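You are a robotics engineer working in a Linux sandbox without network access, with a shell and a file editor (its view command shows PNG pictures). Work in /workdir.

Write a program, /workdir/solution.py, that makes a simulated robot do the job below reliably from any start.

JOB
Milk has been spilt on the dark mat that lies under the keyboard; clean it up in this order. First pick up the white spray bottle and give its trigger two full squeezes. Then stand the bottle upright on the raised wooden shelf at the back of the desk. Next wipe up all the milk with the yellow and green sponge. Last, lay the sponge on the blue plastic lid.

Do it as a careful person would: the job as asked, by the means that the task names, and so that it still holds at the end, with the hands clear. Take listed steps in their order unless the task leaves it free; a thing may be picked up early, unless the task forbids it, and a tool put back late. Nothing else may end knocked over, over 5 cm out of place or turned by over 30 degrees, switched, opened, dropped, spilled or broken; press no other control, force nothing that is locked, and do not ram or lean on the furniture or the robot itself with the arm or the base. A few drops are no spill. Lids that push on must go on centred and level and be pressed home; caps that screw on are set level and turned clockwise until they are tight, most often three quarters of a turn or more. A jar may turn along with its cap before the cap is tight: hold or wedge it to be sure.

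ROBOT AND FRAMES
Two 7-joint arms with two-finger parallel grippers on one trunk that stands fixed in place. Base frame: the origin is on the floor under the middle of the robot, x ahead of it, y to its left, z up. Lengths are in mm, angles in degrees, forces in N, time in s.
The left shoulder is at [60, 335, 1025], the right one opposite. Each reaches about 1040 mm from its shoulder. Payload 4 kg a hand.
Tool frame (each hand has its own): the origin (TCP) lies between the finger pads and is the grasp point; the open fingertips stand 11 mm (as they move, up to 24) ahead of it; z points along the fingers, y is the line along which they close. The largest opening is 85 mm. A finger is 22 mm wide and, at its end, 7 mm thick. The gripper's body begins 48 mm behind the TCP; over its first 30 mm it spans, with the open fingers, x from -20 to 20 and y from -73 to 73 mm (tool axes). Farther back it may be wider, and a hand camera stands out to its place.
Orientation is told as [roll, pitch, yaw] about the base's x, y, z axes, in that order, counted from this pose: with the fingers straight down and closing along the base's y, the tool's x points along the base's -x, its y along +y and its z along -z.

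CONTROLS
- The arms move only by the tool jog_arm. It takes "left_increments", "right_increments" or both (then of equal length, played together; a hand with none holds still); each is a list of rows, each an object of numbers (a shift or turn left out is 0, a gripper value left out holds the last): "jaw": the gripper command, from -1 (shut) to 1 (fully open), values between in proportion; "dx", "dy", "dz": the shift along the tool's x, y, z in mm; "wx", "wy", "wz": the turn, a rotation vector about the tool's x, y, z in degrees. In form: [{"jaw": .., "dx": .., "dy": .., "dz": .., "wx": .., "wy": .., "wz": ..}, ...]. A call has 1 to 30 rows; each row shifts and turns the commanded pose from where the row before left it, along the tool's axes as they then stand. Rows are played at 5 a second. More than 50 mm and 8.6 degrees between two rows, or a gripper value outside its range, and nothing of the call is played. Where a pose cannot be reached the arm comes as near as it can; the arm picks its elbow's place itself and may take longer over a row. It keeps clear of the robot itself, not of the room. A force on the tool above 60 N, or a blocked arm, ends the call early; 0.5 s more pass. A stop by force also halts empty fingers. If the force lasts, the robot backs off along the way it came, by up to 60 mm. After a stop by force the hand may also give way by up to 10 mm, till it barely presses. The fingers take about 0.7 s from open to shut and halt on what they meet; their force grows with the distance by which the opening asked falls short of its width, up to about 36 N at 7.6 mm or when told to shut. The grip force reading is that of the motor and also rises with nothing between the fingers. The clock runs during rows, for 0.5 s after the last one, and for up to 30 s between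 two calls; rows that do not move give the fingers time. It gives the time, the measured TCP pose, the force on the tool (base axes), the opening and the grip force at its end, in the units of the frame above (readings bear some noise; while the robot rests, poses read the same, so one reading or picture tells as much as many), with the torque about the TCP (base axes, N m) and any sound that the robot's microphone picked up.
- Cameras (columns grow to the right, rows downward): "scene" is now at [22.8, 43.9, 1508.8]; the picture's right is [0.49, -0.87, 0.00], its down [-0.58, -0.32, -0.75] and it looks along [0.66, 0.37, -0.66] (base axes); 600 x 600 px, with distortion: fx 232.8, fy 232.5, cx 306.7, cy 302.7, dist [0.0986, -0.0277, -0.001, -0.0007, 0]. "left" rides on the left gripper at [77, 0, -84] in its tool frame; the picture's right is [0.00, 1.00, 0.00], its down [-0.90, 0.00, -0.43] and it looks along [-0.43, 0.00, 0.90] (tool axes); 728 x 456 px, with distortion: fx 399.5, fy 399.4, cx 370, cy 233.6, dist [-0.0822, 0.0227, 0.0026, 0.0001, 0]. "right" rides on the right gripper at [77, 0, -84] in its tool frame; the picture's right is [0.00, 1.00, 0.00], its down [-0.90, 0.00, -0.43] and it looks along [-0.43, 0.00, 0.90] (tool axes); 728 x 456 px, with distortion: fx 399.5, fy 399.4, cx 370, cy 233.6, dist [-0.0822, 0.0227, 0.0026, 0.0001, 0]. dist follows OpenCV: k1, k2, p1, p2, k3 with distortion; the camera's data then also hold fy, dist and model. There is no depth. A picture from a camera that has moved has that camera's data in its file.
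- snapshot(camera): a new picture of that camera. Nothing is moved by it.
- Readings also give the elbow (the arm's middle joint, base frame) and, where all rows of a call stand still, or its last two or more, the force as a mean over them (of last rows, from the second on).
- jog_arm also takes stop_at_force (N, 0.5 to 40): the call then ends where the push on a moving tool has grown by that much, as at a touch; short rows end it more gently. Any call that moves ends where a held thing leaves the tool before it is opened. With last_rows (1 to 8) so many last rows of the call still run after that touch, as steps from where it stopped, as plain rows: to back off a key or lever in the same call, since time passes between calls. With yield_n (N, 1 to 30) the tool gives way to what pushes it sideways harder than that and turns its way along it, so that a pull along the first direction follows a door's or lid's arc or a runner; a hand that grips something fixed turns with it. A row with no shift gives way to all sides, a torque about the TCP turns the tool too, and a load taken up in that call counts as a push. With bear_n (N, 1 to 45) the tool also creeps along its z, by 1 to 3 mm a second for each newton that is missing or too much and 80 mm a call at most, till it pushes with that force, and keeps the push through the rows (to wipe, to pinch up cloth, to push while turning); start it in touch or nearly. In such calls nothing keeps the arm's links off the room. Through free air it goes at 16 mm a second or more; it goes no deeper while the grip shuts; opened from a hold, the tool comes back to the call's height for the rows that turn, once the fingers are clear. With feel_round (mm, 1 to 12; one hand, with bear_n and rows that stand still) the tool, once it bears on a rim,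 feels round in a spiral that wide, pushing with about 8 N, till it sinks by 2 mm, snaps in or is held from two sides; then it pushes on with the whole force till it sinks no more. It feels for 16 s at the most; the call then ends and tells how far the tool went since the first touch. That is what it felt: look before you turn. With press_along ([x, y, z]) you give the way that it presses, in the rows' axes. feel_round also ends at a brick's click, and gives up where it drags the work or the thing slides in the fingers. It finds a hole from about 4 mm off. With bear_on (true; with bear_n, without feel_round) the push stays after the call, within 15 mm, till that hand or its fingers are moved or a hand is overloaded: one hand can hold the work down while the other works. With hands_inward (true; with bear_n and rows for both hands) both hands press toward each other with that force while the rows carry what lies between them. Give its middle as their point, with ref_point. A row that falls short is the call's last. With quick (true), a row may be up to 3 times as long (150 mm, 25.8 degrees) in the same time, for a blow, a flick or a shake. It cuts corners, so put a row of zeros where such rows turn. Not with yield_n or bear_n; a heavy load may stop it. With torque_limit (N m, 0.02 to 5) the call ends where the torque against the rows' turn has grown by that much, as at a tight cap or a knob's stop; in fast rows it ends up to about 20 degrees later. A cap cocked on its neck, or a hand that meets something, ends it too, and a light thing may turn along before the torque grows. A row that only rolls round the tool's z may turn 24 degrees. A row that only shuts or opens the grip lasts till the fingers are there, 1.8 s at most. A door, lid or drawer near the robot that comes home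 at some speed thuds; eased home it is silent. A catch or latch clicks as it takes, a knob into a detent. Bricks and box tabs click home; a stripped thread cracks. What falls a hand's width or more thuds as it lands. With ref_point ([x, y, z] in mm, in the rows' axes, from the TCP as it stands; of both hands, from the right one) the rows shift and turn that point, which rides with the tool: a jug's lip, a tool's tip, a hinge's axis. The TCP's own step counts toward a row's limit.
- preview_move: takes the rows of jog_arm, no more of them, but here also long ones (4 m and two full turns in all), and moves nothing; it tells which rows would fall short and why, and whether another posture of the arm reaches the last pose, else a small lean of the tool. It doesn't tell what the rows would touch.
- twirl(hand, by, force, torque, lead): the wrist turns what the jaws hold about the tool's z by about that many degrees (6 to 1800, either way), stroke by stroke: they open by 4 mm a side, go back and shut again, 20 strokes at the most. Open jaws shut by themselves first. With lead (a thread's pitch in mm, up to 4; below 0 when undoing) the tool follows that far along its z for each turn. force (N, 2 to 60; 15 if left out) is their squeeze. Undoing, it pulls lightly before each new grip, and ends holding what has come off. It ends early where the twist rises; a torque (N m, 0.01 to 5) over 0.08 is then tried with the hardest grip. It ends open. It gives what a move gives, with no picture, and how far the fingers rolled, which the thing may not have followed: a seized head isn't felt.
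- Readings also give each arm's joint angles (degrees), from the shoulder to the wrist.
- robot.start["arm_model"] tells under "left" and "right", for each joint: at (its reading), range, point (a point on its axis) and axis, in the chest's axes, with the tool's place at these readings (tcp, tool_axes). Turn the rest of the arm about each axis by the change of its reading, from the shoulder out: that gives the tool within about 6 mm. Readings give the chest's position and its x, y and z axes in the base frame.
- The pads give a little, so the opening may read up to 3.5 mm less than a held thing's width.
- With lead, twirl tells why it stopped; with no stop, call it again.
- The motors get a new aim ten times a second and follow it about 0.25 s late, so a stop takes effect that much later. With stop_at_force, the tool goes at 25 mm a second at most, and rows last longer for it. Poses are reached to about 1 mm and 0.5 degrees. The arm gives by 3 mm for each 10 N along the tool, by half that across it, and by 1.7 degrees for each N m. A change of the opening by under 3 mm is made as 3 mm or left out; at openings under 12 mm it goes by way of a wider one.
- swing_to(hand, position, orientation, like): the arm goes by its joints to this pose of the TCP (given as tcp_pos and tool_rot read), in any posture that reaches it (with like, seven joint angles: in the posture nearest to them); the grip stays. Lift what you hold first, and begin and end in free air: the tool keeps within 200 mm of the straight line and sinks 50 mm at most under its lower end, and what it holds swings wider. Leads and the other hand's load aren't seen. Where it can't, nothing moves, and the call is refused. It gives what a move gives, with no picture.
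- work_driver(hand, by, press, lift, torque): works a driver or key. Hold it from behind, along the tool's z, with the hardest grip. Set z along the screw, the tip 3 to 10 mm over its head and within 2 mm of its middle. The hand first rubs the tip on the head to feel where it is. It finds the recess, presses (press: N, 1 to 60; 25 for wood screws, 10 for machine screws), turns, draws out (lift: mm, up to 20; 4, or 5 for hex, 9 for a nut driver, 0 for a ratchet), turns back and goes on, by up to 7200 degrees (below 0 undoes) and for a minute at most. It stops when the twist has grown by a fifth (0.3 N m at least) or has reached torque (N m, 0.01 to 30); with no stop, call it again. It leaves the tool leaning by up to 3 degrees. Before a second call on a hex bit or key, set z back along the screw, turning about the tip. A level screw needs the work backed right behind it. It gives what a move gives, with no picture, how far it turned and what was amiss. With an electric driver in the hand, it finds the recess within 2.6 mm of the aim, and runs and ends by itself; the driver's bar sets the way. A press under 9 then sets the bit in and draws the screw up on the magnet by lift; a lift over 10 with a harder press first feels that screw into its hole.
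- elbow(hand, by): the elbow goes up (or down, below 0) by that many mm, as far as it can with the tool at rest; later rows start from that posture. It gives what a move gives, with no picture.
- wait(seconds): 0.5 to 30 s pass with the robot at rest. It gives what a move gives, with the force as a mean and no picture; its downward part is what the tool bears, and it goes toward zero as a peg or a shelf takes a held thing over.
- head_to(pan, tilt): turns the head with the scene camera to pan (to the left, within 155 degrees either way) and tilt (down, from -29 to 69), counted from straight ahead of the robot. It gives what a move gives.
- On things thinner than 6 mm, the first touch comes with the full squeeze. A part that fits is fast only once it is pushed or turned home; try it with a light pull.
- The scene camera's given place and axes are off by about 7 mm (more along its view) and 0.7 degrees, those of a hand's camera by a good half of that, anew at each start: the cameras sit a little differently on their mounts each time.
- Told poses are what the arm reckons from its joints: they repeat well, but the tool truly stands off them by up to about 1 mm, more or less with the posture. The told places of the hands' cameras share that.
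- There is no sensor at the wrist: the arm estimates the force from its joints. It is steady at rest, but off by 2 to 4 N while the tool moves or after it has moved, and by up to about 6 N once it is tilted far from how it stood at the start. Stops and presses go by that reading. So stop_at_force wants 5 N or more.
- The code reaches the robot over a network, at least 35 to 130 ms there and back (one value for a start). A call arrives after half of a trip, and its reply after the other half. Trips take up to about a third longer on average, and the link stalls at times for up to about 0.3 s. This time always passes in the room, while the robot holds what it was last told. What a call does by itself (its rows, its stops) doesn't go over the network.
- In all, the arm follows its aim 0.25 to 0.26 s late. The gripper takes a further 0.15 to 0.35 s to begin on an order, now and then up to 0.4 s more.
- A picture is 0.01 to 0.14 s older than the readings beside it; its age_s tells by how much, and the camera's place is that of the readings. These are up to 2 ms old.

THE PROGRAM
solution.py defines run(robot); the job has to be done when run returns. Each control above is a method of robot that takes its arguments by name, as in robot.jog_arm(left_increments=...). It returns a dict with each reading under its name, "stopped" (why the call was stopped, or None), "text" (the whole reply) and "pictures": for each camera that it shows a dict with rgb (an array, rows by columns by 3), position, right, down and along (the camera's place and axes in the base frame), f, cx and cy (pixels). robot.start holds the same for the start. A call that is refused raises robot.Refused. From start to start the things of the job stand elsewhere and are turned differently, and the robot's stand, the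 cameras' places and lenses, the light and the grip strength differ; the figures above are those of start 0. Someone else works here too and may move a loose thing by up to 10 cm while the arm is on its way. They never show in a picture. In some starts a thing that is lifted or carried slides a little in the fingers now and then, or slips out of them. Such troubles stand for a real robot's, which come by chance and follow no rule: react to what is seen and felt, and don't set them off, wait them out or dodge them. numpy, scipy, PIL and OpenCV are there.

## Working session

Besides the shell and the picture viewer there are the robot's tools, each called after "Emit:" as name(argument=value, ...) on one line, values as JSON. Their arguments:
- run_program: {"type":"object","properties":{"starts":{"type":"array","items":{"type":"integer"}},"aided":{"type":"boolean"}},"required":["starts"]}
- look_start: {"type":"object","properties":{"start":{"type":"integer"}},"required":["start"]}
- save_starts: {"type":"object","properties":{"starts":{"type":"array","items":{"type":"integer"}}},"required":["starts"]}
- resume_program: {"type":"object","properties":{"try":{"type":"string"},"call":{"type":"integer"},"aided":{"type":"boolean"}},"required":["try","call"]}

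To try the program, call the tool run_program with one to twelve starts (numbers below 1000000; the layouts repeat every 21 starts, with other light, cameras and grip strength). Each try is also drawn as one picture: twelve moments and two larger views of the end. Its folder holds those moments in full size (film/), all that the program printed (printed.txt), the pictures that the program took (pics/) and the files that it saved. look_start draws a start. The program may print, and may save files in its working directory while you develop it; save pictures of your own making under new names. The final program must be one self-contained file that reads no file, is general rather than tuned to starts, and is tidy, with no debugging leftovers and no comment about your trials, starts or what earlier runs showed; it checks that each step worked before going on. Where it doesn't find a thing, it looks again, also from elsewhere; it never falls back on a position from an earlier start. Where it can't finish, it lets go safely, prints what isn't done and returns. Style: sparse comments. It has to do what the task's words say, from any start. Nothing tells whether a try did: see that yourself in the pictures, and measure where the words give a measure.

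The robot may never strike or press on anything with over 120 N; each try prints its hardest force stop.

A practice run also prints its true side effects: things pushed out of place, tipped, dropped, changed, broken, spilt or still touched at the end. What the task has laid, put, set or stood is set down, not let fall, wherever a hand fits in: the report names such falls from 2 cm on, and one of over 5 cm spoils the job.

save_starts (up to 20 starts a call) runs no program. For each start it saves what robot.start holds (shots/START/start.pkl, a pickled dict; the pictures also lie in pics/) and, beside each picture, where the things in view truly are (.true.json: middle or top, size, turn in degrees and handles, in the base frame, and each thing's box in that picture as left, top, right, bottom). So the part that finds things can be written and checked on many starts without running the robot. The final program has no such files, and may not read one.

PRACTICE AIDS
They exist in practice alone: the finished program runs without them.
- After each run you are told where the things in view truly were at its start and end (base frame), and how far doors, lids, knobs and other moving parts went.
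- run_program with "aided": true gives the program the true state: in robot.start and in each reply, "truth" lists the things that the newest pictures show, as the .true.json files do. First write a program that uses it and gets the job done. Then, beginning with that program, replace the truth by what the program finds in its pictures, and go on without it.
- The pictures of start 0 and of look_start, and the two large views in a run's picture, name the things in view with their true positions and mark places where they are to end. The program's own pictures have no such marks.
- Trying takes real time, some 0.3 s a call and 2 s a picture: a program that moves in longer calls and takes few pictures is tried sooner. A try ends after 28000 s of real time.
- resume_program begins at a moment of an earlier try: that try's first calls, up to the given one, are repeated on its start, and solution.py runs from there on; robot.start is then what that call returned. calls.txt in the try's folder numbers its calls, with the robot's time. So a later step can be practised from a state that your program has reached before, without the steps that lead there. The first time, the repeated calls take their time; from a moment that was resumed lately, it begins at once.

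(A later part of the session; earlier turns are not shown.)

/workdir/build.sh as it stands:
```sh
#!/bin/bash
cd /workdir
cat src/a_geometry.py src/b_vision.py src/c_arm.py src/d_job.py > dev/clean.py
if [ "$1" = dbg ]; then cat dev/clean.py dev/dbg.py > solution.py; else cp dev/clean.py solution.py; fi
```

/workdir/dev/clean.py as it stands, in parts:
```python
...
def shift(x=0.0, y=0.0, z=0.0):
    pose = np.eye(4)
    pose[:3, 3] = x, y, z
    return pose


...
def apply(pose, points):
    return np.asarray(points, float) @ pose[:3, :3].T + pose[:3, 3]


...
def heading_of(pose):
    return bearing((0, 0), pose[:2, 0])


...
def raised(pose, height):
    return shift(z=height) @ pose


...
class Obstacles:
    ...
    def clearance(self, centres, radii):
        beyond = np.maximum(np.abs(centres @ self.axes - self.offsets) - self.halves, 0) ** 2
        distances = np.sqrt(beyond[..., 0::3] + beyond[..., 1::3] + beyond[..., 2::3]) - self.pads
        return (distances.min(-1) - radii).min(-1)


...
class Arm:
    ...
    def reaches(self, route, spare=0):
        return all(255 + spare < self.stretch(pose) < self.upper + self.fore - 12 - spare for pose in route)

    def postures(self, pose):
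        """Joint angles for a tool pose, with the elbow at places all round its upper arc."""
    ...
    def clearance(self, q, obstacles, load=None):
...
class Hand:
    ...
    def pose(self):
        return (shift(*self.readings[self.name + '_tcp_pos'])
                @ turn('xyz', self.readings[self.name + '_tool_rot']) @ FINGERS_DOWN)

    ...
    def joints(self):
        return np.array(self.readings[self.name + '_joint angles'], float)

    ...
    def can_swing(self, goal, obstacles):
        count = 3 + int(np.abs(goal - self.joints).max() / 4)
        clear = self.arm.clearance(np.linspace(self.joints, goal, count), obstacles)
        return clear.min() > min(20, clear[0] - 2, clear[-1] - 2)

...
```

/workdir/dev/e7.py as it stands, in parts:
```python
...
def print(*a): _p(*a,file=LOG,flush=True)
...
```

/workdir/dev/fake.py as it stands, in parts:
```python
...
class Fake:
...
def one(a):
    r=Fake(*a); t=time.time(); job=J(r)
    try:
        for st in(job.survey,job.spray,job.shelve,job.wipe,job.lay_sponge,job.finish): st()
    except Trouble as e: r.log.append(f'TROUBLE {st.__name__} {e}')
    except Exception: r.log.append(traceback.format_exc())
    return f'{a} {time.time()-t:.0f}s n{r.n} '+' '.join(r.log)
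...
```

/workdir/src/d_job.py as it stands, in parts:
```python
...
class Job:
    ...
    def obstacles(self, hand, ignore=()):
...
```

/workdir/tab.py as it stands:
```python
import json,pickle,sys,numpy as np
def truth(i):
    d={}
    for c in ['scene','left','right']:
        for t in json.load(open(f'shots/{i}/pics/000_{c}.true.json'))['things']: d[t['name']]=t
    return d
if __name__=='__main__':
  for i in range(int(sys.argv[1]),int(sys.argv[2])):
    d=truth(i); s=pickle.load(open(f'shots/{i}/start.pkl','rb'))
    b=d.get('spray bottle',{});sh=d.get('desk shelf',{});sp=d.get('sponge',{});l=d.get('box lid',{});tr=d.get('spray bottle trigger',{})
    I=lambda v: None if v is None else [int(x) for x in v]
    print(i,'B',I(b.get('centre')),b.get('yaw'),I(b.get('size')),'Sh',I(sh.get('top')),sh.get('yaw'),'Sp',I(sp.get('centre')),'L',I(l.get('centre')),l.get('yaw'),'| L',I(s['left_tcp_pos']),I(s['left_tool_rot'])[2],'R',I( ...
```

```bash
cd /workdir; cat src/d_job.py
```

```text
# ---------------------------------------------------------------- the job

LIFT = 48

# tool and held: the tool's pose in the thing's frame when gripping and when carrying;
# wide and shut: the openings asked before and in the grip; widths: what a good grip reads.
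Grasp = namedtuple('Grasp', 'cost tool held wide shut widths')


def head_grasp(heading, pitch):
    tool = backed(shift(z=255) @ aim(heading, pitch), 2)
    return Grasp(0.5 * max(0, 65 - pitch) + (4 if heading == 0 else 0), tool, tool, 85, 0, (21, 31))


def neck_grasp(offset):
    tool = backed(shift(z=192) @ aim(180 + offset, 15), 4)
    return Grasp(abs(offset) ** 2 / 300, tool, tool, 56, 0, (25, 35))


def sponge_grasp(heading, pitch):
    return Grasp(0.3 * abs(pitch - 55), shift(z=31) @ aim(heading, pitch),
                 shift(z=40) @ aim(0, pitch), 76, 36, (36.4, 50))


HEAD_GRASPS = [head_grasp(heading, pitch) for heading in (180, 0) for pitch in (90, 75, 60, 50, 40)]
NECK_GRASPS = [neck_grasp(offset) for offset in range(-80, 81, 20)]
SPONGE_GRASPS = [sponge_grasp(heading, pitch) for heading in (0, 180) for pitch in (45, 55, 70, 85)]


def pinch_pose(side):
    """The second hand across trigger and collar, its camera below and clear of the first hand."""
    return shift(-15.5, 0, 205) @ aim(side, 5) @ turn('z', 180)


def level(pose, height):
    return shift(*pose[:2, 3], height) @ turn('z', heading_of(pose))


def strokes(points, heading, shrink):
    """Places of the sponge that rub it to and fro over the points, the middle lane first."""
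    frame = shift(*points[:, :2].mean(0), DESK_Z) @ turn('z', heading)
    local = apply(np.linalg.inv(frame), points)
    (back, right), (front, left) = local.min(0)[:2], local.max(0)[:2]
    first, last = min(back + 20, 0), max(front - 20, 0)
    lanes = np.linspace(first, last, 1 + int(np.ceil((last - first) / 20)))
    ends = right - 35 + shrink, left + 35 - shrink
    return [frame @ shift(min(lane, last - shrink), ends[i])
            for lane in sorted(lanes, key=abs) for i in (0, 1, 0)]


class Job:
    def __init__(self, robot):
        self.robot = robot
        self.readings = dict(robot.start)
        self.hands = [Hand(robot, name, self.readings) for name in ('left', 'right')]
        self.holder, self.helper = self.hands
        self.desk = None
        self.where = {}
        self.puddles = []
        self.unwiped = None
        self.holding = None
        self.pinching = False
        self.squeezes = 0

    # ------------------------------------------------------------ the room

    def obstacles(self, hand, ignore=()):
        other = self.helper if hand is self.holder else self.holder
        blocks = TRUNK + other.arm.blocks(other.joints)
        if self.desk is None:
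            return Obstacles(blocks + [block(shift(), (-2000, -2000, 0), (2000, 2000, 1030))])
        blocks += furniture(self.desk)
        if 'bottle' not in self.where:
            blocks.append(block(self.desk, (-250, -600, DESK_Z), (280, 170, 985)))
        sizes = {'bottle': ((-45, -15, 0), (40, 15, 260), 22),
                 'sponge': ((-35, -20, 0), (35, 20, 24), 26),
                 'lid': ((-190, -135, 0), (190, 135, 10), 25)}
        blocks += [block(pose, *sizes[name]) for name, pose in self.where.items()
                   if name not in ignore and not (self.holding and self.holding[0].name == name)]
        return Obstacles(blocks)

    def support_height(self, pose):
        """The height of what lies under this place, or None off the furniture."""
        x, y, _ = apply(np.linalg.inv(self.desk), pose[:3, 3])
        if (np.abs(apply(np.linalg.inv(self.where['lid']), pose[:3, 3])[:2]) < (200, 145)).all():
            return LID_Z
        if 280 < x < 550 and -460 < y < 250 and pose[2, 3] > SHELF_Z - 50:
            return SHELF_Z
        return DESK_Z if -290 < x < 400 and -800 < y < 180 else None

    def in_reach(self, hand, point, spread):
        """Headings about the line from the hand's shoulder to a point, each with its offset."""
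        line = bearing(hand.arm.shoulder, point)
        return [(line + offset, abs(offset)) for offset in range(-spread, spread + 1, 15)]

    # ------------------------------------------------------------ planning

    def plans(self, hand, options, ignore, onward):
        """Rank the ways into the first pose of each route, by how well the rest then goes."""
        arm, around, past = hand.arm, self.obstacles(hand), self.obstacles(hand, ignore)
        ranked = []
        for cost, route, grasp in sorted(options, key=lambda option: option[0]):
            if not arm.reaches(route) or (len(ranked) > 20 and 55 - cost < ranked[0][0]):
                continue
            top = raised(route[0], 90) if arm.reaches([raised(route[0], 90)], 10) else route[0]
            entries = arm.postures(top)
            direct, swung = hand.rehearse(route[:1], around), arm.follow(entries, top, route[:1], around)
            merit = np.r_[direct[1], swung[1]]
            effort = np.r_[gap(hand.pose, route[0])[0] / 100,
                           8 + np.abs(entries - hand.joints).sum(1) / 40]
            good = np.flatnonzero(np.isfinite(merit))
            q, later = arm.follow(np.vstack([direct[0], swung[0]])[good], route[0], route[1:], past)
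            merit = np.minimum(merit[good], later)
            if onward and np.isfinite(merit).any():
                merit = self.outlook(arm, q, merit, route[-1], past, *onward(grasp, route[-1]))
            ranked += [(value - cost - effort[i], entries[i - 1] if i else None, route, grasp)
                       for i, value in zip(good, merit) if np.isfinite(value)]
            ranked.sort(key=lambda plan: -plan[0])
        return ranked

    @staticmethod
    def outlook(arm, q, merit, start, obstacles, load, options):
        """Each posture's merit once the best of the routes that may follow is counted in."""
        good, best, found = np.isfinite(merit), np.full(len(q), -np.inf), 0
        options = [option for option in options if arm.reaches(option[1], 5)]
        for cost, route, _ in sorted(options, key=lambda option: option[0])[:30]:
            later = arm.follow(q[good], start, route, obstacles, load)[1]
            best[good] = np.maximum(best[good], np.minimum(merit[good], later) - cost)
            found += np.isfinite(later).any()
            if found == 3:
                break
        return best

    def travel(self, hand, options, ignore=(), onward=None):
        """Take an empty hand to the start of the best (cost, route, tag); returns the tag."""
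        for _ in range(4):
            ranked, around = self.plans(hand, options, ignore, onward), self.obstacles(hand)
            if not ranked:
                return None
            clear = (plan for plan in ranked if plan[1] is None or hand.can_swing(plan[1], around))
            for _, entry, route, tag in itertools.islice(clear, 3):
                if entry is None or (hand.can_swing(entry, around) and hand.swing(entry)):
                    hand.glide(route[:1])
                    return tag
            self.rise(hand)
        return None

    def rise(self, hand):
        obstacles = self.obstacles(hand, ('sponge', 'lid'))
        for back, up in ((0, 150), (80, 120), (0, 80), (80, 40), (80, 0)):
            route = [raised(backed(hand.pose, back), up)]
            if np.isfinite(hand.rehearse(route, obstacles)[1][0]):
                return hand.glide(route)

    def park(self, hand):
        side = np.sign(hand.arm.shoulder[1])
        options = [(0, [shift(x, side * y, 1220) @ aim(heading, 90)], True)
                   for x, y in ((380, 420), (300, 560)) for heading in (180, 90, -90, 0)]
        if min(gap(hand.pose, route[0])[0] for _, route, _ in options) > 20:
            if not self.travel(hand, options):
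                raise Trouble(f'no way to take the {hand.name} arm aside')

    def best_carry(self, load, options, ignore=()):
        """The best (cost, route, tag) for the loaded hand, as (route, tag)."""
        hand, obstacles, found = self.holder, self.obstacles(self.holder, ignore), []
        for cost, route, tag in sorted(options, key=lambda option: option[0]):
            merit = hand.rehearse(route, obstacles, load)[1][0] if hand.arm.reaches(route) else -np.inf
            if np.isfinite(merit):
                found.append((merit - cost, route, tag))
                if len(found) == 12:
                    break
        if not found:
            raise Trouble(f'no way to carry the {self.holding[0].name} there')
        return max(found, key=lambda option: option[0])[1:]

    @staticmethod
    def load(thing, grasp):
        return moved(np.linalg.inv(grasp.held), LOAD_BALLS[thing.name])

    def placings(self, thing, spots):
        """Routes that carry a thing level to each (cost, spot), lower it and let it go."""
        def onward(grasp, start):
            here, options = start @ np.linalg.inv(grasp.held), []
            for cost, spot in spots:
                above = raised(spot, LIFT) @ grasp.held
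                route = [raised(start, max(0, above[2, 3] - start[2, 3])), above, spot @ grasp.held]
                if self.holder.arm.reaches([backed(route[-1], 100)], 10):
                    distance, swing = gap(here, spot)
                    options.append((cost + distance / 40 + swing / 12, route, spot))
            return self.load(thing, grasp), options
        return onward

    # ------------------------------------------------------------ looking

    def scene_view(self, pan, tilt):
        self.readings.update(self.robot.head_to(pan=float(pan), tilt=float(tilt)))
        self.readings.update(self.robot.wait(seconds=0.5))
        return View(self.robot.snapshot(camera='scene')['pictures']['scene'])

    def views_of(self, point):
        """Pictures of a place from one side after another."""
        hand = self.holder
        for side, distance in ((0, 580), (-45, 520), (45, 520)):
            stand = shift(0.3 * distance - 77, 0, 84 - 0.95 * distance)
            options = [(offset / 4 + abs(pitch - 45) / 4, [shift(*point) @ aim(heading + side, pitch) @ stand],
                        True) for heading, offset in self.in_reach(hand, point, 45) for pitch in (30, 45, 60)]
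            if self.travel(hand, options):
                yield hand.view()
            if side == 0:
                yield self.scene_view(bearing((0, 0), point), 45)

    def spot(self, views, thing):
        pose = search(views, thing, lambda pose, height: self.support_height(pose) == height,
                      self.where.get(thing.name))
        if pose is None:
            return False
        if thing is SPONGE:
            pose = level(pose, self.support_height(pose) or DESK_Z)
            if abs(wrap(heading_of(pose) - heading_of(self.where.get('sponge', pose)))) > 90:
                pose = pose @ turn('z', 180)
        self.where[thing.name] = pose
        return True

    def locate(self, thing, view):
        """Find the thing in this picture or, failing that, from elsewhere; whether it stood still."""
        before = self.where.get(thing.name)
        if self.spot([view], thing):
            return before is not None and np.less(gap(before, self.where[thing.name]), (15, 12)).all()
        self.rise(self.holder)
        places = [apply(self.desk, (x, -290, DESK_Z)) for x in (0, -150, 150)]
        for place in places if before is None else [before[:3, 3]] + places:
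            if any(self.spot([view], thing) for view in self.views_of(place)):
                return False
        raise Trouble(f'the {thing.name} is nowhere to be seen')

    def find_desk(self):
        def lookouts():
            pictures = self.readings['pictures']
            yield [View(pictures['scene'])] + [hand.view(pictures[hand.name]) for hand in self.hands]
            for hand in self.hands:
                self.park(hand)
            for pan in (0, 45, -45, 90, -90):
                yield [self.scene_view(pan, 50)] + [hand.view() for hand in self.hands]

        for views in lookouts():
            lid = search(views, LID, lambda pose, height: height == DESK_Z)
            self.desk = None if lid is None else fit_desk(views, lid)
            if self.desk is not None:
                self.where['lid'] = lid
                return views
        raise Trouble('the desk with its shelf and the lid is nowhere to be seen')

    def mat_map(self, view):
        for thing in (BOTTLE, SPONGE):
            if thing.name in self.where:
                for points, _ in thing.parts:
                    middle = points.mean(0)
                    view.hide(apply(self.where[thing.name], points + 8 * np.sign(points - middle)))
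        return MatMap(view, self.desk)

    def find_milk(self):
        for place in ((-50, -500), (-230, -620), (100, -600)):
            for view in self.views_of(apply(self.desk, (*place, DESK_Z))):
                mat = self.mat_map(view)
                self.puddles = [mat.points[patch] for patch in mat.puddles()]
                if self.puddles:
                    return
        raise Trouble('no milk is to be seen on the mat')

    def survey(self):
        views = self.find_desk()
        shelf = apply(self.desk, (410, -110, SHELF_Z))
        self.holder, self.helper = sorted(
            self.hands, key=lambda hand: np.linalg.norm(hand.arm.shoulder - shelf))
        for thing in (BOTTLE, SPONGE):
            self.spot(views, thing)
        self.park(self.helper)
        view = next(self.views_of(apply(self.desk, (0, -330, DESK_Z))))
        for thing in (BOTTLE, SPONGE):
            if not self.spot([view], thing) and thing.name not in self.where:
                self.locate(thing, view)
        mat = self.mat_map(view)
        self.puddles = [mat.points[patch] for patch in mat.puddles()]
        if not self.puddles:
            self.find_milk()

    # ------------------------------------------------------------ taking and leaving

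    def still_held(self):
        widths = self.holding[1].widths
        return widths[0] < self.holder.width < widths[1] and self.holder.grip > 2.5

    def carry(self, route, step=20):
        """Move the load along a route, making sure of it after each leg."""
        thing, grasp = self.holding
        for pose in route:
            self.holder.glide([pose], step, 5)
            self.where[thing.name] = pose @ np.linalg.inv(grasp.held)
            if not self.still_held():
                raise Trouble(f'the {thing.name} is not in the hand')

    def pick(self, thing, grasps, onward):
        """Lift the thing in a grasp that suits what follows; False if there is no such grasp."""
        hand, ignore = self.holder, (thing.name, 'lid') if thing is SPONGE else (thing.name,)
        for _ in range(6):
            tools = [(grasp, self.where[thing.name] @ grasp.tool) for grasp in grasps]
            grasp = self.travel(hand, [(grasp.cost, [backed(tool, 130), tool, raised(tool, LIFT)], grasp)
                                       for grasp, tool in tools], ignore, onward)
            if grasp is None:
                return False
            hand.jaw(grasp.wide)
            if not self.locate(thing, hand.view()):
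                continue
            lookout = hand.pose
            hand.glide([backed(self.where[thing.name] @ grasp.tool, 60)], 25)
            if not self.spot([hand.view()], thing) or np.greater(
                    gap(backed(self.where[thing.name] @ grasp.tool, 60), hand.pose), (15, 12)).any():
                hand.glide([lookout], 25)
                self.locate(thing, hand.view())
                continue
            tool = self.where[thing.name] @ grasp.tool
            hand.glide([backed(tool, 35)], 15)
            hand.feel(tool, 12, 5)
            self.holding = thing, grasp
            if gap(hand.pose, tool)[0] > 10:
                raise Trouble(f'something is in the way to the {thing.name}')
            hand.jaw(grasp.shut)
            if not self.still_held():
                raise Trouble(f'the fingers missed the {thing.name}')
            self.carry([raised(tool, LIFT)], 12)
            return True
        raise Trouble(f'the {thing.name} is never where it was seen')

    def touch_down(self, tool, force):
        """Lower the load until it rests, which should be at this pose of the tool."""
        hand = self.holder
        for _ in range(3):
            touched = hand.feel(raised(tool, -14), force, 2)
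            if touched and hand.pose[2, 3] < tool[2, 3] + 7:
                return
        raise Trouble(f'the {self.holding[0].name} finds no rest there')

    def release(self):
        hand, (thing, grasp) = self.holder, self.holding
        hand.jaw(grasp.wide)
        self.holding = None
        obstacles = self.obstacles(hand, (thing.name, 'lid', 'sponge'))
        for back, up in ((130, 0), (100, 0), (70, 30), (0, 100)):
            route = [raised(backed(hand.pose, back), up)]
            if np.isfinite(hand.rehearse(route, obstacles)[1][0]):
                return hand.glide(route, 25)

    def place(self, spots):
        """Set the load down on the best of the (cost, spot), let go and look at it."""
        hand, (thing, grasp) = self.holder, self.holding
        load, options = self.placings(thing, spots)(grasp, hand.pose)
        route, spot = self.best_carry(load, options, ('lid',) if thing is SPONGE else ())
        self.carry(route[:-1] + [raised(route[-1], 16)])
        self.touch_down(route[-1], 5)
        self.where[thing.name] = spot
        self.release()
        self.locate(thing, hand.view())

    def free_spots(self, thing):
        """Places on the bare desk, turned so that the thing is easy to take again."""
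        arm, obstacles = self.holder.arm, self.obstacles(self.holder, (thing.name,))
        grasps = NECK_GRASPS if thing is BOTTLE else SPONGE_GRASPS[1:2]
        spots = []
        for x, y, yaw in itertools.product(range(-170, 191, 45), range(-350, -214, 45), range(0, 360, 20)):
            spot = self.desk @ shift(x, y, DESK_Z) @ turn('z', yaw)
            balls = moved(spot, LOAD_BALLS[thing.name])
            costs = []
            for grasp in grasps:
                tool = spot @ grasp.tool
                askew = abs(wrap(bearing((0, 0), tool[:2, 2]) - bearing(arm.shoulder, spot[:3, 3])))
                if askew < 65 and arm.reaches([backed(tool, 130), tool], 45):
                    costs.append(grasp.cost + askew / 10)
            if costs and obstacles.clearance(balls[:, :3], balls[:, 3]) > 12:
                spots.append((min(costs), spot))
        return spots

    def take(self, thing, grasps, onward):
        """Pick the thing up, first moving it to a handier place if need be."""
        for _ in range(2):
            if self.pick(thing, grasps, onward):
                return
            spots = [(cost, spot) for cost, spot in self.free_spots(thing)
                     if np.greater(gap(spot, self.where[thing.name]), (60, 30)).any()]
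            others = HEAD_GRASPS + NECK_GRASPS if thing is BOTTLE else SPONGE_GRASPS
            if not self.pick(thing, others, self.placings(thing, spots)):
                break
            self.place(spots)
        raise Trouble(f'no way to take the {thing.name}')

    def let_go(self):
        """Free both hands without dropping anything."""
        if self.pinching:
            self.withdraw_helper()
        if self.holding:
            thing, grasp = self.holding
            if self.still_held():
                try:
                    return self.place(self.free_spots(thing))
                except Trouble:
                    for _ in range(8):
                        if not (self.holding and self.still_held()):
                            break
                        if self.holder.feel(raised(self.holder.pose, -40), 7, 2):
                            break
            if self.holding:
                pose = self.holder.pose @ np.linalg.inv(grasp.held)
                self.where[thing.name] = level(pose, self.support_height(pose) or DESK_Z)
                self.release()
                self.locate(thing, self.holder.view())

    # ------------------------------------------------------------ the bottle

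    def stations(self):
        """Poses of the lifted bottle in which the second hand can work the trigger, as (cost, pose, side)."""
        arm, milk = self.helper.arm, self.puddles[0].mean(0)
        obstacles = Obstacles(TRUNK + furniture(self.desk))
        found = []
        for x, y, side in itertools.product(range(-170, 131, 60), (-340, -290, -240, -90, -20), (90, -90)):
            point = apply(self.desk, (x, y, DESK_Z + LIFT))
            kept = 0
            for miss in sorted(range(-120, 121, 20), key=abs):
                station = shift(*point) @ turn('z', bearing(milk, point) + miss)
                pinch = station @ pinch_pose(side)
                if kept < 3 and arm.reaches([backed(pinch, 130), pinch], 25):
                    start = backed(pinch, 130)
                    merit = arm.follow(arm.postures(start), start, [pinch], obstacles)[1]
                    if len(merit) and merit.max() > 35:
                        kept += 1
                        over_lid = self.support_height(station) == LID_Z
                        found.append((0.3 * abs(miss) + 20 * over_lid + 0.5 * (62 - merit.max()), station, side))
        return found

    def withdraw_helper(self):
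        self.helper.jaw(76)
        self.helper.glide([backed(self.helper.pose, 130)], 25)
        self.pinching = False

    def squeeze(self, pinch, side):
        """One full stroke; the hand shifts as it shuts so that the rear finger stays on the collar."""
        hand, toward_tail = self.helper, np.sign(pinch_pose(side)[0, 1])
        poses = [pinch @ shift(y=toward_tail * 1.8 * k) for k in range(5)]
        openings = [65, 61, 57, 53, 49]
        hand.jaw(openings[0])
        hand.play(poses[1:], openings[1:])
        hand.play([poses[-1]] * 6, [38] * 6)
        full = 44 < hand.width < 51 and hand.grip > 14
        self.squeezes += full
        hand.play(poses[-2::-1], openings[-2::-1])
        hand.play([pinch] * 6, [76] * 6)
        if not full:
            raise Trouble('the trigger did not go all the way')

    def spray(self):
        if self.squeezes == 2:
            return
        stations, holder, helper = self.stations(), self.holder, self.helper

        def to_station(grasp, start):
            options = []
            for cost, station, side in stations:
                distance, swing = gap(start, station @ grasp.held)
                options.append((cost + distance / 40 + swing / 12, [station @ grasp.held], (station, side)))
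            return self.load(BOTTLE, grasp), options

        self.take(BOTTLE, HEAD_GRASPS, to_station)
        grasp = self.holding[1]
        for _ in range(4):
            route, (station, side) = self.best_carry(*to_station(grasp, holder.pose))
            self.carry(route)
            pinch = station @ pinch_pose(side)
            if self.travel(helper, [(0, [backed(pinch, 130), pinch], True)]):
                break
            stations = [other for other in stations if other[1] is not station]
        else:
            raise Trouble('the second hand cannot get to the trigger')
        helper.jaw(76)
        for distance in (130, 60):
            helper.glide([backed(station @ pinch_pose(side), distance)], 25)
            self.pinching = True
            expected = holder.pose @ np.linalg.inv(grasp.held)
            station = hanging_pose(helper.view(), expected)
            if station is None or not self.still_held():
                raise Trouble('the bottle is not in the hand')
            self.holding = BOTTLE, grasp._replace(held=np.linalg.inv(station) @ holder.pose)
            if station[2, 3] < expected[2, 3] - 12 or gap(station, expected)[1] > 10:
                raise Trouble('the bottle has slid in the fingers')
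        pinch = station @ pinch_pose(side)
        helper.glide([pinch], 12)
        while self.squeezes < 2:
            if not self.still_held():
                raise Trouble('the bottle is not in the hand')
            self.squeeze(pinch, side)
        self.withdraw_helper()
        station = hanging_pose(helper.view(), station)
        if station is not None:
            self.holding = BOTTLE, grasp._replace(held=np.linalg.inv(station) @ holder.pose)
        self.park(helper)
        self.place(self.free_spots(BOTTLE))

    def is_shelved(self):
        pose = self.where['bottle']
        return abs(pose[2, 3] - SHELF_Z) < 5 and pose[2, 2] > 0.99

    def shelve(self):
        self.park(self.helper)
        spots = [(np.hypot(x - 410, y + 110) / 12, self.desk @ shift(x, y, SHELF_Z) @ turn('z', yaw))
                 for x in (410, 380) for y in range(-270, 51, 80) for yaw in range(0, 360, 20)]
        if not self.is_shelved():
            self.take(BOTTLE, NECK_GRASPS, self.placings(BOTTLE, spots))
            self.place(spots)
        if not self.is_shelved():
            raise Trouble('the bottle does not stand on the shelf')

    # ------------------------------------------------------------ the sponge

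    def wipings(self, points):
        """Routes that look at these points, come down beside them, wipe them and rise again."""
        def onward(grasp, start):
            options, middle = [], points.mean(0)
            for (heading, offset), shrink in itertools.product(
                    self.in_reach(self.holder, middle, 150), (0, 12, 24)):
                rub = [place @ grasp.held for place in strokes(points, heading, shrink)]
                lookout = shift(*middle - rub[0][:3, 3]) @ rub[0] @ shift(-34, 0, -172)
                route = [lookout, raised(rub[0], 30), *rub, raised(rub[-1], LIFT)]
                options.append((offset / 10 + shrink + gap(start, lookout)[1] / 12, route, rub))
            return self.load(SPONGE, grasp), options
        return onward

    def rub(self, points):
        hand = self.holder
        route, rub = self.best_carry(*self.wipings(points)(self.holding[1], hand.pose))
        self.carry([route[0], raised(rub[0], 16)], 30)
        self.touch_down(rub[0], 5)
        depth = hand.pose[2, 3] - rub[0][2, 3] - 3
        for _ in range(2):
            hand.glide([raised(pose, depth) for pose in rub], 14)
        self.carry(route[-1:], 15)

    def wipe(self):
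        hand = self.holder
        if self.unwiped is None and not self.holding:
            self.find_milk()
        while self.puddles:
            onward = self.wipings(self.puddles[0])
            if not self.holding:
                self.take(SPONGE, SPONGE_GRASPS, onward)
            lookout = self.best_carry(*onward(self.holding[1], hand.pose))[0][0]
            self.carry([lookout], 30)
            if self.unwiped is None:
                self.unwiped = self.mat_map(hand.view())
                close = [self.unwiped.points[patch] for patch in self.unwiped.puddles()]
                self.puddles[0] = next((points for points in close if np.linalg.norm(
                    points.mean(0) - self.puddles[0].mean(0)) < 25), self.puddles[0])
            patches = [self.puddles[0]]
            for _ in range(4):
                for points in patches[:3]:
                    self.rub(points)
                self.carry([lookout], 30)
                mat = self.mat_map(hand.view())
                patches = [mat.points[patch] for patch in mat.leftovers(self.unwiped, self.puddles[0])]
                if not patches:
                    break
            else:
                print('A pale mark stays on the mat however often it is wiped.')
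            self.puddles, self.unwiped = self.puddles[1:], None

    def lay_sponge(self):
        def spots():
            return [(np.hypot(x, y) / 3, self.where['lid'] @ shift(x, y, LID_Z - DESK_Z) @ turn('z', yaw))
                    for x, y, yaw in itertools.product(range(-105, 106, 35), range(-70, 71, 35), range(0, 360, 20))]

        def on_lid():
            sponge = apply(np.linalg.inv(self.where['lid']), self.where['sponge'][:3, 3])
            return not self.holding and (np.abs(sponge[:2]) < (140, 90)).all()

        self.find_lid()
        if not on_lid():
            if not self.holding:
                self.take(SPONGE, SPONGE_GRASPS, self.placings(SPONGE, spots()))
            self.place(spots())
            self.find_lid()
        if not on_lid():
            raise Trouble('the sponge does not lie on the lid')

    def find_lid(self):
        pan = bearing((0, 0), self.where['lid'][:3, 3])
        views = [self.holder.view(), self.helper.view(), self.scene_view(pan, 50)]
        lid = search(views, LID, lambda pose, height: height == DESK_Z, self.where['lid'])
        if lid is not None:
            self.where['lid'] = lid

    def finish(self):
        for hand in self.hands:
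            self.park(hand)


def run(robot):
    job = Job(robot)
    steps = [(job.survey, 'finding the things'),
             (job.spray, 'squeezing the trigger twice'),
             (job.shelve, 'standing the bottle on the shelf'),
             (job.wipe, 'wiping up the milk'),
             (job.lay_sponge, 'laying the sponge on the lid'),
             (job.finish, 'taking the hands away')]
    for index, (step, name) in enumerate(steps):
        for _ in range(6):
            try:
                step()
                break
            except (Trouble, robot.Refused) as trouble:
                print(f'Trouble while {name}: {trouble}.')
                try:
                    job.let_go()
                except (Trouble, robot.Refused) as further:
                    print(f'Trouble while letting go: {further}.')
        else:
            print('Not done: ' + '; '.join(name for _, name in steps[index:]) + '.')
            return
```

```bash
cd /workdir; cat dev/fake.py; cat dev/vt.py; cat dev/mont.py; ls runs | tail -20; ls runs/009_start1; cat runs/009_start1/calls.txt | head -20
```

```text
# kinematic stand-in for the robot: checks planning only
import sys,pickle,time,os,traceback
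os.environ['OMP_NUM_THREADS']='1'; os.chdir('/workdir'); sys.path.insert(0,'/workdir')
exec(open('dev/clean.py').read())
from tab import truth
cv2.setNumThreads(1)
def tbottle(t): return shift(t['centre'][0],t['centre'][1],t['centre'][2]-135)@turn('z',t['yaw'])@shift(3)
def tsponge(t):
    k=np.array(t['corners']); e1,e2=k[1]-k[0],k[2]-k[1]; e=e1 if np.linalg.norm(e1)>np.linalg.norm(e2) else e2
    return shift(t['centre'][0],t['centre'][1],705)@turn('z',bearing((0,0),e))
class Fake:
    class Refused(Exception): pass
    def __init__(s,i,seed):
        s.start=pickle.load(open(f'shots/{i}/start.pkl','rb')); s.r=dict(s.start); s.A={h:Arm(s.start['arm_model'][h],shift(*s.start['chest position'])) for h in('left','right')}
        T=truth(i); s.D=shift(*T['box lid']['centre'][:2])@turn('z',T['box lid']['yaw']); s.w={'bottle':tbottle(T['spray bottle']),'sponge':tsponge(T['sponge']),'lid':raised(s.D,705)}
        if seed:
            g=np.random.default_rng(seed*100+i); base=dict(s.w)
            while 1:
                for k in('bottle','sponge'): s.w[k]=shift(*g.uniform(-70,70,2))@base[k]@turn('z',g.uniform(0,360))
                b,p=[apply(np.linalg.inv(s.D),s.w[k][:3,3]) for k in('bottle','sponge')]
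                if -200<b[0]<215 and b[1]<-205 and p[0]>-215 and p[1]<-200 and p[1]>-400 and np.linalg.norm(b-p)>130: break
        s.n=0; s.log=[]
    def set(s,h,q,T=None):
        T=s.A[h].forward(q[None])[0][0] if T is None else T; s.r[h+'_joint angles']=q; s.r[h+'_tcp_pos']=T[:3,3]; s.r[h+'_tool_rot']=Rotation.from_matrix((T@FINGERS_DOWN)[:3,:3]).as_euler('xyz',degrees=True)
    def jog_arm(s,stop_at_force=None,**k):
        s.n+=1; (key,rows),=k.items(); h=key.split('_')[0]; T0=T=shift(*s.r[h+'_tcp_pos'])@turn('xyz',s.r[h+'_tool_rot'])@FINGERS_DOWN; P=[]
        for r in rows:
            assert np.linalg.norm([r['dx'],r['dy'],r['dz']])<=50 and np.linalg.norm([r['wx'],r['wy'],r['wz']])<=8.6
            M=shift(r['dx'],r['dy'],r['dz']); M[:3,:3]=Rotation.from_rotvec([r['wx'],r['wy'],r['wz']],degrees=True).as_matrix(); T=T@M; P.append(T)
            if 'jaw' in r:
                w=(r['jaw']+1)*42.5; s.r[h+'_grip_width'],s.r[h+'_grip_force']=(28,30) if w<1 else (38,7) if abs(w-36)<.1 else (49,30) if abs(w-38)<.1 else (w,0)
        stop=None
        if stop_at_force==5: P[-1]=raised(P[-1],14); stop='touch'
        q,m=s.A[h].follow(s.r[h+'_joint angles'],T0,P,Obstacles([block(shift(z=-5000),(0,0,0),(1,1,1))]),None,-100)
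        if not np.isfinite(m[0]): s.log.append('JOGFAIL')
        s.set(h,q[0],P[-1]); return dict(s.r,stopped=stop)
    def swing_to(s,hand,position,orientation,like): s.n+=1; s.set(hand,np.array(like)); return dict(s.r,stopped=None)
class J(Job):
    def find_desk(s): s.desk=s.robot.D; s.where['lid']=s.robot.w['lid']; return []
    def spot(s,views,thing):
        if thing.name not in s.where: s.where[thing.name]=s.robot.w[thing.name]
        return True
    def find_lid(s): pass
    def mat_map(s,v):
        xs,ys=np.meshgrid(np.arange(-98,-47,4),np.arange(-542,-474,4)); P=apply(s.desk,np.stack([xs,ys,xs*0+706],-1))
        class M: points=P; puddles=lambda m:[np.ones(xs.shape,bool)]; leftovers=lambda m,a,b:[]
        return M()
    def pick(s,thing,grasps,onward):
        t=time.time(); r=Job.pick(s,thing,grasps,onward)
        if r:
            g=s.holding[1].tool; s.robot.log.append(f"{thing.name[0]}{'N' if g[2,3]>150 and g[2,3]<220 else ''}({bearing((0,0),g[:2,2]+1e-3*g[:2,0]):.0f},{np.degrees(np.arcsin(min(1,-g[2,2]))):.0f})")
        else: s.robot.log.append('nopick')
        return r
    def d(s,T): p=np.linalg.inv(s.desk)@T; return f'{p[0,3]:.0f},{p[1,3]:.0f},{heading_of(p):.0f}'
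    def place(s,sp): n=s.holding[0].name; Job.place(s,sp); s.robot.log.append('>'+s.d(s.where[n]))
    def squeeze(s,p,side):
        if not s.squeezes: B=s.where['bottle']; s.robot.log.append('ST['+s.d(B)+f' miss {wrap(heading_of(B)-bearing(s.puddles[0].mean(0),B[:3,3])):.0f}]')
        Job.squeeze(s,p,side)
    def rub(s,p): Job.rub(s,p); s.robot.log.append('rub'+s.d(s.where['sponge']))
    def rise(s,h): s.robot.log.append('RISE'); Job.rise(s,h)
Hand.view=lambda s,p=None:None
hanging_pose=lambda v,e:e
mounting_error=lambda v,t:np.zeros(3)
class View:
    def __init__(s,*a): pass
def one(a):
    r=Fake(*a); t=time.time(); job=J(r)
    try:
        for st in(job.survey,job.spray,job.shelve,job.wipe,job.lay_sponge,job.finish): st()
    except Trouble as e: r.log.append(f'TROUBLE {st.__name__} {e}')
    except Exception: r.log.append(traceback.format_exc())
    return f'{a} {time.time()-t:.0f}s n{r.n} '+' '.join(r.log)
if __name__=='__main__':
    import multiprocessing as mp
    L=eval(sys.argv[1])
    with mp.Pool(2) as p:
        for x in p.imap(one,L): print(x,flush=True)
import sys,json,glob,pickle,time,os
os.chdir('/workdir'); sys.path.insert(0,'/workdir')
exec(open('src/a_geometry.py').read()+open('src/b_vision.py').read())
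from PIL import Image
from tab import truth
def load(f):
    c=json.load(open(f.replace('.png','.json'))); c['rgb']=np.array(Image.open(f).convert('RGB')); return c
def tp(st,h): return shift(*st[h+'_tcp_pos'])@turn('xyz',st[h+'_tool_rot'])@FINGERS_DOWN
def tbottle(t): return shift(t['centre'][0],t['centre'][1],t['centre'][2]-135)@turn('z',t['yaw'])@shift(3)
def tsponge(t):
    k=np.array(t['corners']); e1,e2=k[1]-k[0],k[2]-k[1]; e=e1 if np.linalg.norm(e1)>np.linalg.norm(e2) else e2
    return shift(t['centre'][0],t['centre'][1],t['centre'][2]-16)@turn('z',bearing((0,0),e))
def tdesk(t): return shift(*t['centre'][:2])@turn('z',t['yaw'])
def overlay(v,thing,pose,im=None,s=1):
    im=cv2.resize(v.rgb,None,fx=s,fy=s,interpolation=cv2.INTER_CUBIC) if im is None else im
    for pts,paint in thing.parts:
        px,d=v.project(apply(pose,pts))
        if d.min()>10: cv2.polylines(im,[cv2.convexHull(np.round(((px+.5)*s-.5)*8).astype(np.int32))],True,(255,0,0),1,cv2.LINE_AA,3)
    return im
def startviews(i):
    st=pickle.load(open(f'shots/{i}/start.pkl','rb')); V=[View(st['pictures']['scene'])]
    for h in ('left','right'):
        T=tp(st,h); e=mounting_error(View(st['pictures'][h]),T); V.append(View(st['pictures'][h],T[:3,:3]@e))
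    return V
def err(a,b,sym=360): return np.round(np.r_[(a-b)[:3,3],(heading_of(a)-heading_of(b)+sym/2)%sym-sym/2],1)
import sys,glob
from PIL import Image
def mont(files,out,cols=2,scale=1):
    ims=[Image.open(f).convert('RGB') for f in files]
    w=int(max(i.width for i in ims)*scale);h=int(max(i.height for i in ims)*scale)
    W=Image.new('RGB',(w*cols,h*((len(ims)+cols-1)//cols)))
    for k,i in enumerate(ims): W.paste(i.resize((int(i.width*scale),int(i.height*scale)),Image.LANCZOS),((k%cols)*w,(k//cols)*h))
    W.save(out)
if __name__=='__main__': mont(sys.argv[3:],'/workdir/pics/m.png',int(sys.argv[1]),float(sys.argv[2]))
006_start43
006_start45
006_start60
006_start63
006_start64
007_start102
007_start106
007_start127
007_start148
007_start17
007_start29
007_start50
007_start60
007_start71
007_start81
007_start85
007_start92
008_start17
009_start1
009_start19
calls.txt
film
film.png
log.txt
pics
printed.txt
solution.py
1 2.9 s jog_arm
2 14.5 s swing_to
3 14.6 s snapshot
4 15.7 s jog_arm
5 17.1 s jog_arm
6 19.8 s jog_arm
7 20.9 s jog_arm
8 21.0 s snapshot
9 30.1 s swing_to
10 31.9 s jog_arm
11 33.2 s jog_arm
12 33.3 s snapshot
13 34.2 s jog_arm
14 34.3 s snapshot
15 34.4 s preview_move
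16 36.1 s jog_arm
17 36.4 s snapshot
18 36.5 s snapshot
19 36.6 s snapshot
20 38.3 s jog_arm
```

View /workdir/start0/pics/000_scene.png

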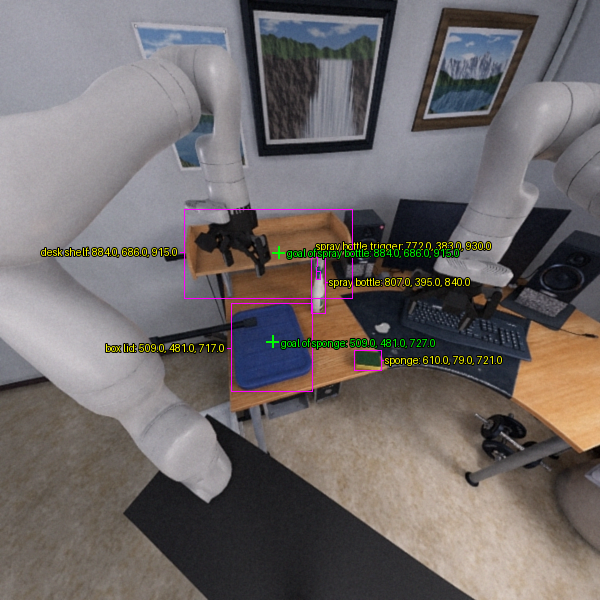

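```bash
cd /workdir; ./build.sh; time python3 dev/fake.py "[(i,0) for i in range(21)]"
```

```text
(0, 0) 4s n87 b(0,60) ST[-50,-240,65 miss -20] >-125,-215,60 bN(180,15) >380,-110,120 s(0,55) rub-134,-537,-79 >-35,-70,-80
(1, 0) 4s n76 b(180,75) ST[10,-240,73 miss 0] >10,-260,80 bN(180,15) >380,-110,120 s(0,55) rub-134,-492,-94 >-70,-35,-100
(2, 0) 4s n74 b(180,75) ST[10,-290,69 miss 0] >10,-305,80 bN(180,15) >410,-110,120 s(180,70) rub-145,-519,-68 >-0,-35,20
(3, 0) 1s n36 b(0,60) ST[-110,-20,74 miss -20] TROUBLE spray no way to take the right arm aside
(4, 0) 1s n35 b(180,75) ST[-50,-240,85 miss 0] TROUBLE spray no way to take the right arm aside
(5, 0) 5s n74 b(180,75) ST[10,-90,79 miss 0] >10,-260,100 bN(180,15) >410,-110,140 s(0,45) rub-127,-458,-119 >-70,-0,-60
(6, 0) 1s n36 b(180,60) ST[-110,-290,-141 miss 120] TROUBLE spray no way to take the left arm aside
(7, 0) 5s n87 b(0,75) ST[-50,-240,65 miss -20] >-35,-215,60 bN(180,15) >380,-110,120 s(180,55) rub-134,-537,-79 >0,-35,20
(8, 0) 4s n82 b(0,75) ST[-50,-240,65 miss -20] >-35,-215,40 bN(-160,15) >410,-110,100 s(0,55) rub-132,-552,-69 >0,-35,20
(9, 0) 4s n77 b(0,75) ST[10,-240,53 miss -20] >10,-215,40 bN(-160,15) >410,-110,100 s(0,55) rub-134,-531,-84 >0,-35,20
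(10, 0) 4s n78 b(180,60) ST[10,-290,69 miss 0] >55,-260,100 bN(180,15) >410,-110,140 s(180,70) rub-144,-516,-70 >-35,-35,-100
(11, 0) 4s n74 b(180,90) ST[10,-240,73 miss 0] >-35,-260,80 bN(180,15) >410,-110,140 s(180,70) rub-141,-508,-78 >0,-70,-80
(12, 0) 1s n31 b(0,90) ST[-50,-240,85 miss 0] TROUBLE spray no way to take the right arm aside
(13, 0) 4s n95 nopick bN(-120,15) >145,-305,100 b(180,60) ST[70,-290,57 miss 0] >55,-305,80 bN(180,15) >410,-110,120 s(180,70) rub-145,-519,-68 >-0,-35,20
(14, 0) 4s n86 b(0,50) ST[-50,-20,67 miss -20] >-35,-215,40 bN(-160,15) >410,-110,100 s(180,55) rub-145,-517,-69 >0,-35,20
(15, 0) 4s n82 b(180,90) ST[-50,-240,85 miss 0] >-80,-260,80 bN(160,15) >410,-110,140 s(180,55) rub-145,-517,-69 >0,-35,20
(16, 0) 5s n87 b(0,60) ST[-50,-240,65 miss -20] >-80,-260,60 bN(180,15) >380,-110,120 s(180,70) rub-141,-508,-78 >0,-70,-80
(17, 0) 1s n36 b(0,60) ST[-50,-240,65 miss -20] TROUBLE spray no way to take the right arm aside
(18, 0) 4s n86 b(0,75) ST[10,-240,53 miss -20] >-35,-215,60 bN(-160,15) >410,-110,120 s(180,55) rub-134,-537,-79 >0,-35,20
(19, 0) 4s n80 b(180,90) ST[-170,-290,114 miss 0] >-170,-305,100 bN(140,15) >380,-110,160 s(0,55) rub-135,-520,-93 >0,-35,80
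(20, 0) 2s n51 b(180,75) ST[10,-90,79 miss 0] >10,-260,100 bN(180,15) >410,-110,140 nopick nopick TROUBLE wipe no way to take the sponge
real	0m35.398s
user	1m7.389s
sys	0m0.079s
```

```bash
cd /workdir; cat > dev/f1.py <<'E'
import sys; sys.argv=['x']
src=open('/workdir/dev/fake.py').read().split("if __name__")[0]
exec(src)
np.set_printoptions(precision=0,suppress=True,linewidth=160)
op=Job.plans
def plans(s,hand,options,ignore,onward):
    r=op(s,hand,options,ignore,onward)
    if options[0][1][0][2,3]>1219:
        around=s.obstacles(hand)
        print(hand.name,'at',hand.pose[:3,3],hand.joints,'clear',hand.arm.clearance(hand.joints[None],around),'ranked',len(r),[ (round(p[0]),p[1] is None or hand.can_swing(p[1],around)) for p in r[:5]])
    return r
Job.plans=plans
for i in (3,4,6,12): print(one((i,0)))
E
python3 dev/f1.py
```

```text
right at [ 376.   12. 1160.] [ 47.  22.   0.  59.  -0. 100. 133.] clear [66.] ranked 2 [(39, True), (38, True)]
right at [340. 241. 969.] [ 56.  66. -52. 110. 139. 110.  42.] clear [21.] ranked 0 []
(3, 0) 1s n36 b(0,60) ST[-110,-20,74 miss -20] TROUBLE spray no way to take the right arm aside
right at [ 376.   -2. 1194.] [ 48.  21.   3.  53.  -1. 106. 135.] clear [65.] ranked 4 [(40, True), (40, True), (38, True), (38, True)]
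right at [519. 145. 969.] [ 81.  56.  42. 125.  -9. -71. 148.] clear [30.] ranked 0 []
(4, 0) 1s n35 b(180,75) ST[-50,-240,85 miss 0] TROUBLE spray no way to take the right arm aside
left at [ 458.  -44. 1160.] [ 44.  36.   3.  34.  -2. 110. 138.] clear [66.] ranked 2 [(39, True), (37, True)]
left at [ 226. -509.  969.] [ 80.  61.  18.  80.  32. -56. 146.] clear [34.] ranked 0 []
(6, 0) 1s n36 b(180,60) ST[-110,-290,-141 miss 120] TROUBLE spray no way to take the left arm aside
right at [ 376.  -27. 1221.] [ 30.  22. -25.  49.  10. 111. 130.] clear [65.] ranked 2 [(37, True), (36, True)]
right at [519. 146. 969.] [ 81.  56.  42. 125.  -9. -71. 148.] clear [29.] ranked 0 []
(12, 0) 1s n31 b(0,90) ST[-50,-240,85 miss 0] TROUBLE spray no way to take the right arm aside
```

```bash
cd /workdir; python3 - <<'E'
import re
s=open('src/d_job.py').read()
s=s.replace("""            top = raised(route[0], 90) if arm.reaches([raised(route[0], 90)], 10) else route[0]
            entries = arm.postures(top)
""","""            top = raised(route[0], 90) if len(arm.postures(raised(route[0], 90))) > 4 else route[0]
            entries = arm.postures(top)
""")
s=s.replace("shift(x, side * y, 1220)","shift(x, side * y, 1170)")
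open('src/d_job.py','w').write(s)
E
./build.sh; cat > dev/f2.py <<'E'
import sys; sys.argv=['x']
src=open('/workdir/dev/fake.py').read().split("if __name__")[0]
exec(src)
np.set_printoptions(precision=0,suppress=True,linewidth=160)
for i in range(21):
    r=Fake(i,0); D=r.D
    print(i,'lid',D[:2,3],round(heading_of(D)),'milk',apply(D,(-72,-505,0))[:2],'sponge',r.w['sponge'][:2,3],round(heading_of(r.w['sponge'])),apply(np.linalg.inv(D),r.w['sponge'][:3,3])[:2],'bottle',r.w['bottle'][:2,3],apply(np.linalg.inv(D),r.w['bottle'][:3,3])[:2],round(heading_of(np.linalg.inv(D)@r.w['bottle'])))
E
python3 dev/f2.py; python3 dev/fake.py "[(i,0) for i in (3,4,6,12,17,20)]"
```

```text
0 lid [509. 481.] 45 milk [815.  73.] sponge [610.  79.] -68 [-213. -356.] bottle [810. 396.] [ 153. -273.] -26
1 lid [509. 481.] 45 milk [815.  73.] sponge [623. 179.] -110 [-133. -294.] bottle [758. 372.] [  99. -253.] 111
2 lid [474. 446.] 45 milk [780.  38.] sponge [537.  89.] 135 [-208. -297.] bottle [658. 221.] [ -29. -289.] 52
3 lid [509. 410.] 45 milk [815.   2.] sponge [618. 115.] -126 [-132. -286.] bottle [841. 372.] [ 208. -262.] -1
4 lid [474. 445.] 45 milk [780.  37.] sponge [750. 262.] 159 [  66. -325.] bottle [577. 222.] [ -85. -230.] 87
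5 lid [ 481. -509.] -45 milk [  73. -815.] sponge [ 226. -561.] -172 [-144. -217.] bottle [ 358. -786.] [ 109. -283.] 144
6 lid [ 481. -509.] -45 milk [  73. -815.] sponge [ 187. -536.] -140 [-189. -227.] bottle [ 406. -845.] [ 185. -290.] -118
7 lid [509. 481.] 45 milk [815.  73.] sponge [579. 155.] -124 [-181. -280.] bottle [686. 255.] [ -34. -285.] -2
8 lid [509. 410.] 45 milk [815.   2.] sponge [627.  80.] -89 [-150. -317.] bottle [696. 266.] [  30. -234.] -93
9 lid [509. 410.] 45 milk [815.   2.] sponge [560. 163.] -100 [-139. -211.] bottle [713. 272.] [  46. -242.] -54
10 lid [438. 622.] 45 milk [744. 214.] sponge [706. 372.] -145 [  13. -366.] bottle [766. 513.] [ 155. -309.] 149
11 lid [474. 516.] 45 milk [780. 108.] sponge [537. 232.] 168 [-156. -245.] bottle [658. 349.] [  12. -248.] 45
12 lid [474. 446.] 45 milk [780.  38.] sponge [634. 297.] 168 [   8. -218.] bottle [519. 176.] [-159. -223.] -64
13 lid [474. 445.] 45 milk [780.  37.] sponge [611. 307.] -132 [  -1. -194.] bottle [799. 344.] [ 158. -301.] 27
14 lid [509. 410.] 45 milk [815.   2.] sponge [599. 110.] -170 [-148. -276.] bottle [733. 315.] [  91. -225.] 30
15 lid [509. 410.] 45 milk [815.   2.] sponge [729. 238.] 177 [  34. -277.] bottle [612. 173.] [ -95. -240.] 8
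16 lid [474. 516.] 45 milk [780. 108.] sponge [513. 210.] -155 [-189. -244.] bottle [670. 279.] [ -30. -306.] -73
17 lid [474. 446.] 45 milk [780.  38.] sponge [552. 148.] -146 [-156. -266.] bottle [768. 395.] [ 172. -244.] 17
18 lid [509. 481.] 45 milk [815.  73.] sponge [588. 178.] -161 [-158. -270.] bottle [755. 342.] [  75. -272.] -72
19 lid [474. 516.] 45 milk [780. 108.] sponge [752. 331.] -62 [  66. -327.] bottle [527. 228.] [-166. -241.] 111
20 lid [ 481. -509.] -45 milk [  73. -815.] sponge [ 145. -552.] 134 [-207. -268.] bottle [ 338. -769.] [  83. -285.] -150
(3, 0) 4s n95 b(0,60) ST[-110,-20,74 miss -20] >10,-215,20 bN(-140,15) >410,-110,80 s(180,55) rub-145,-517,-69 >0,-35,20
(4, 0) 3s n86 b(180,75) ST[-50,-240,85 miss 0] >-80,-260,80 bN(160,15) >410,-110,140 s(180,70) rub-145,-519,-68 >-0,-35,20
(6, 0) 2s n65 b(180,60) ST[-110,-290,-141 miss 120] >-35,-260,-140 bN(-160,15) >410,-110,-160 nopick nopick TROUBLE wipe no way to take the sponge
(12, 0) 4s n92 b(0,90) ST[-50,-240,85 miss 0] >-125,-260,80 bN(160,15) >410,-110,140 s(180,70) rub-138,-503,-83 >-0,-70,-100
(17, 0) 4s n93 b(0,60) ST[-50,-240,65 miss -20] >-35,-215,60 bN(180,15) >410,-110,120 s(180,70) rub-131,-554,-68 >-0,-35,20
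(20, 0) 2s n61 b(180,75) ST[10,-90,79 miss 0] >10,-260,100 bN(180,15) >410,-110,140 nopick nopick TROUBLE wipe no way to take the sponge
```

```bash
cd /workdir; python3 dev/mont.py 2 1 shots/20/pics/*scene.png shots/6/pics/*scene.png shots/20/pics/*right.png shots/6/pics/*right.png
```

```text
(no output)
```

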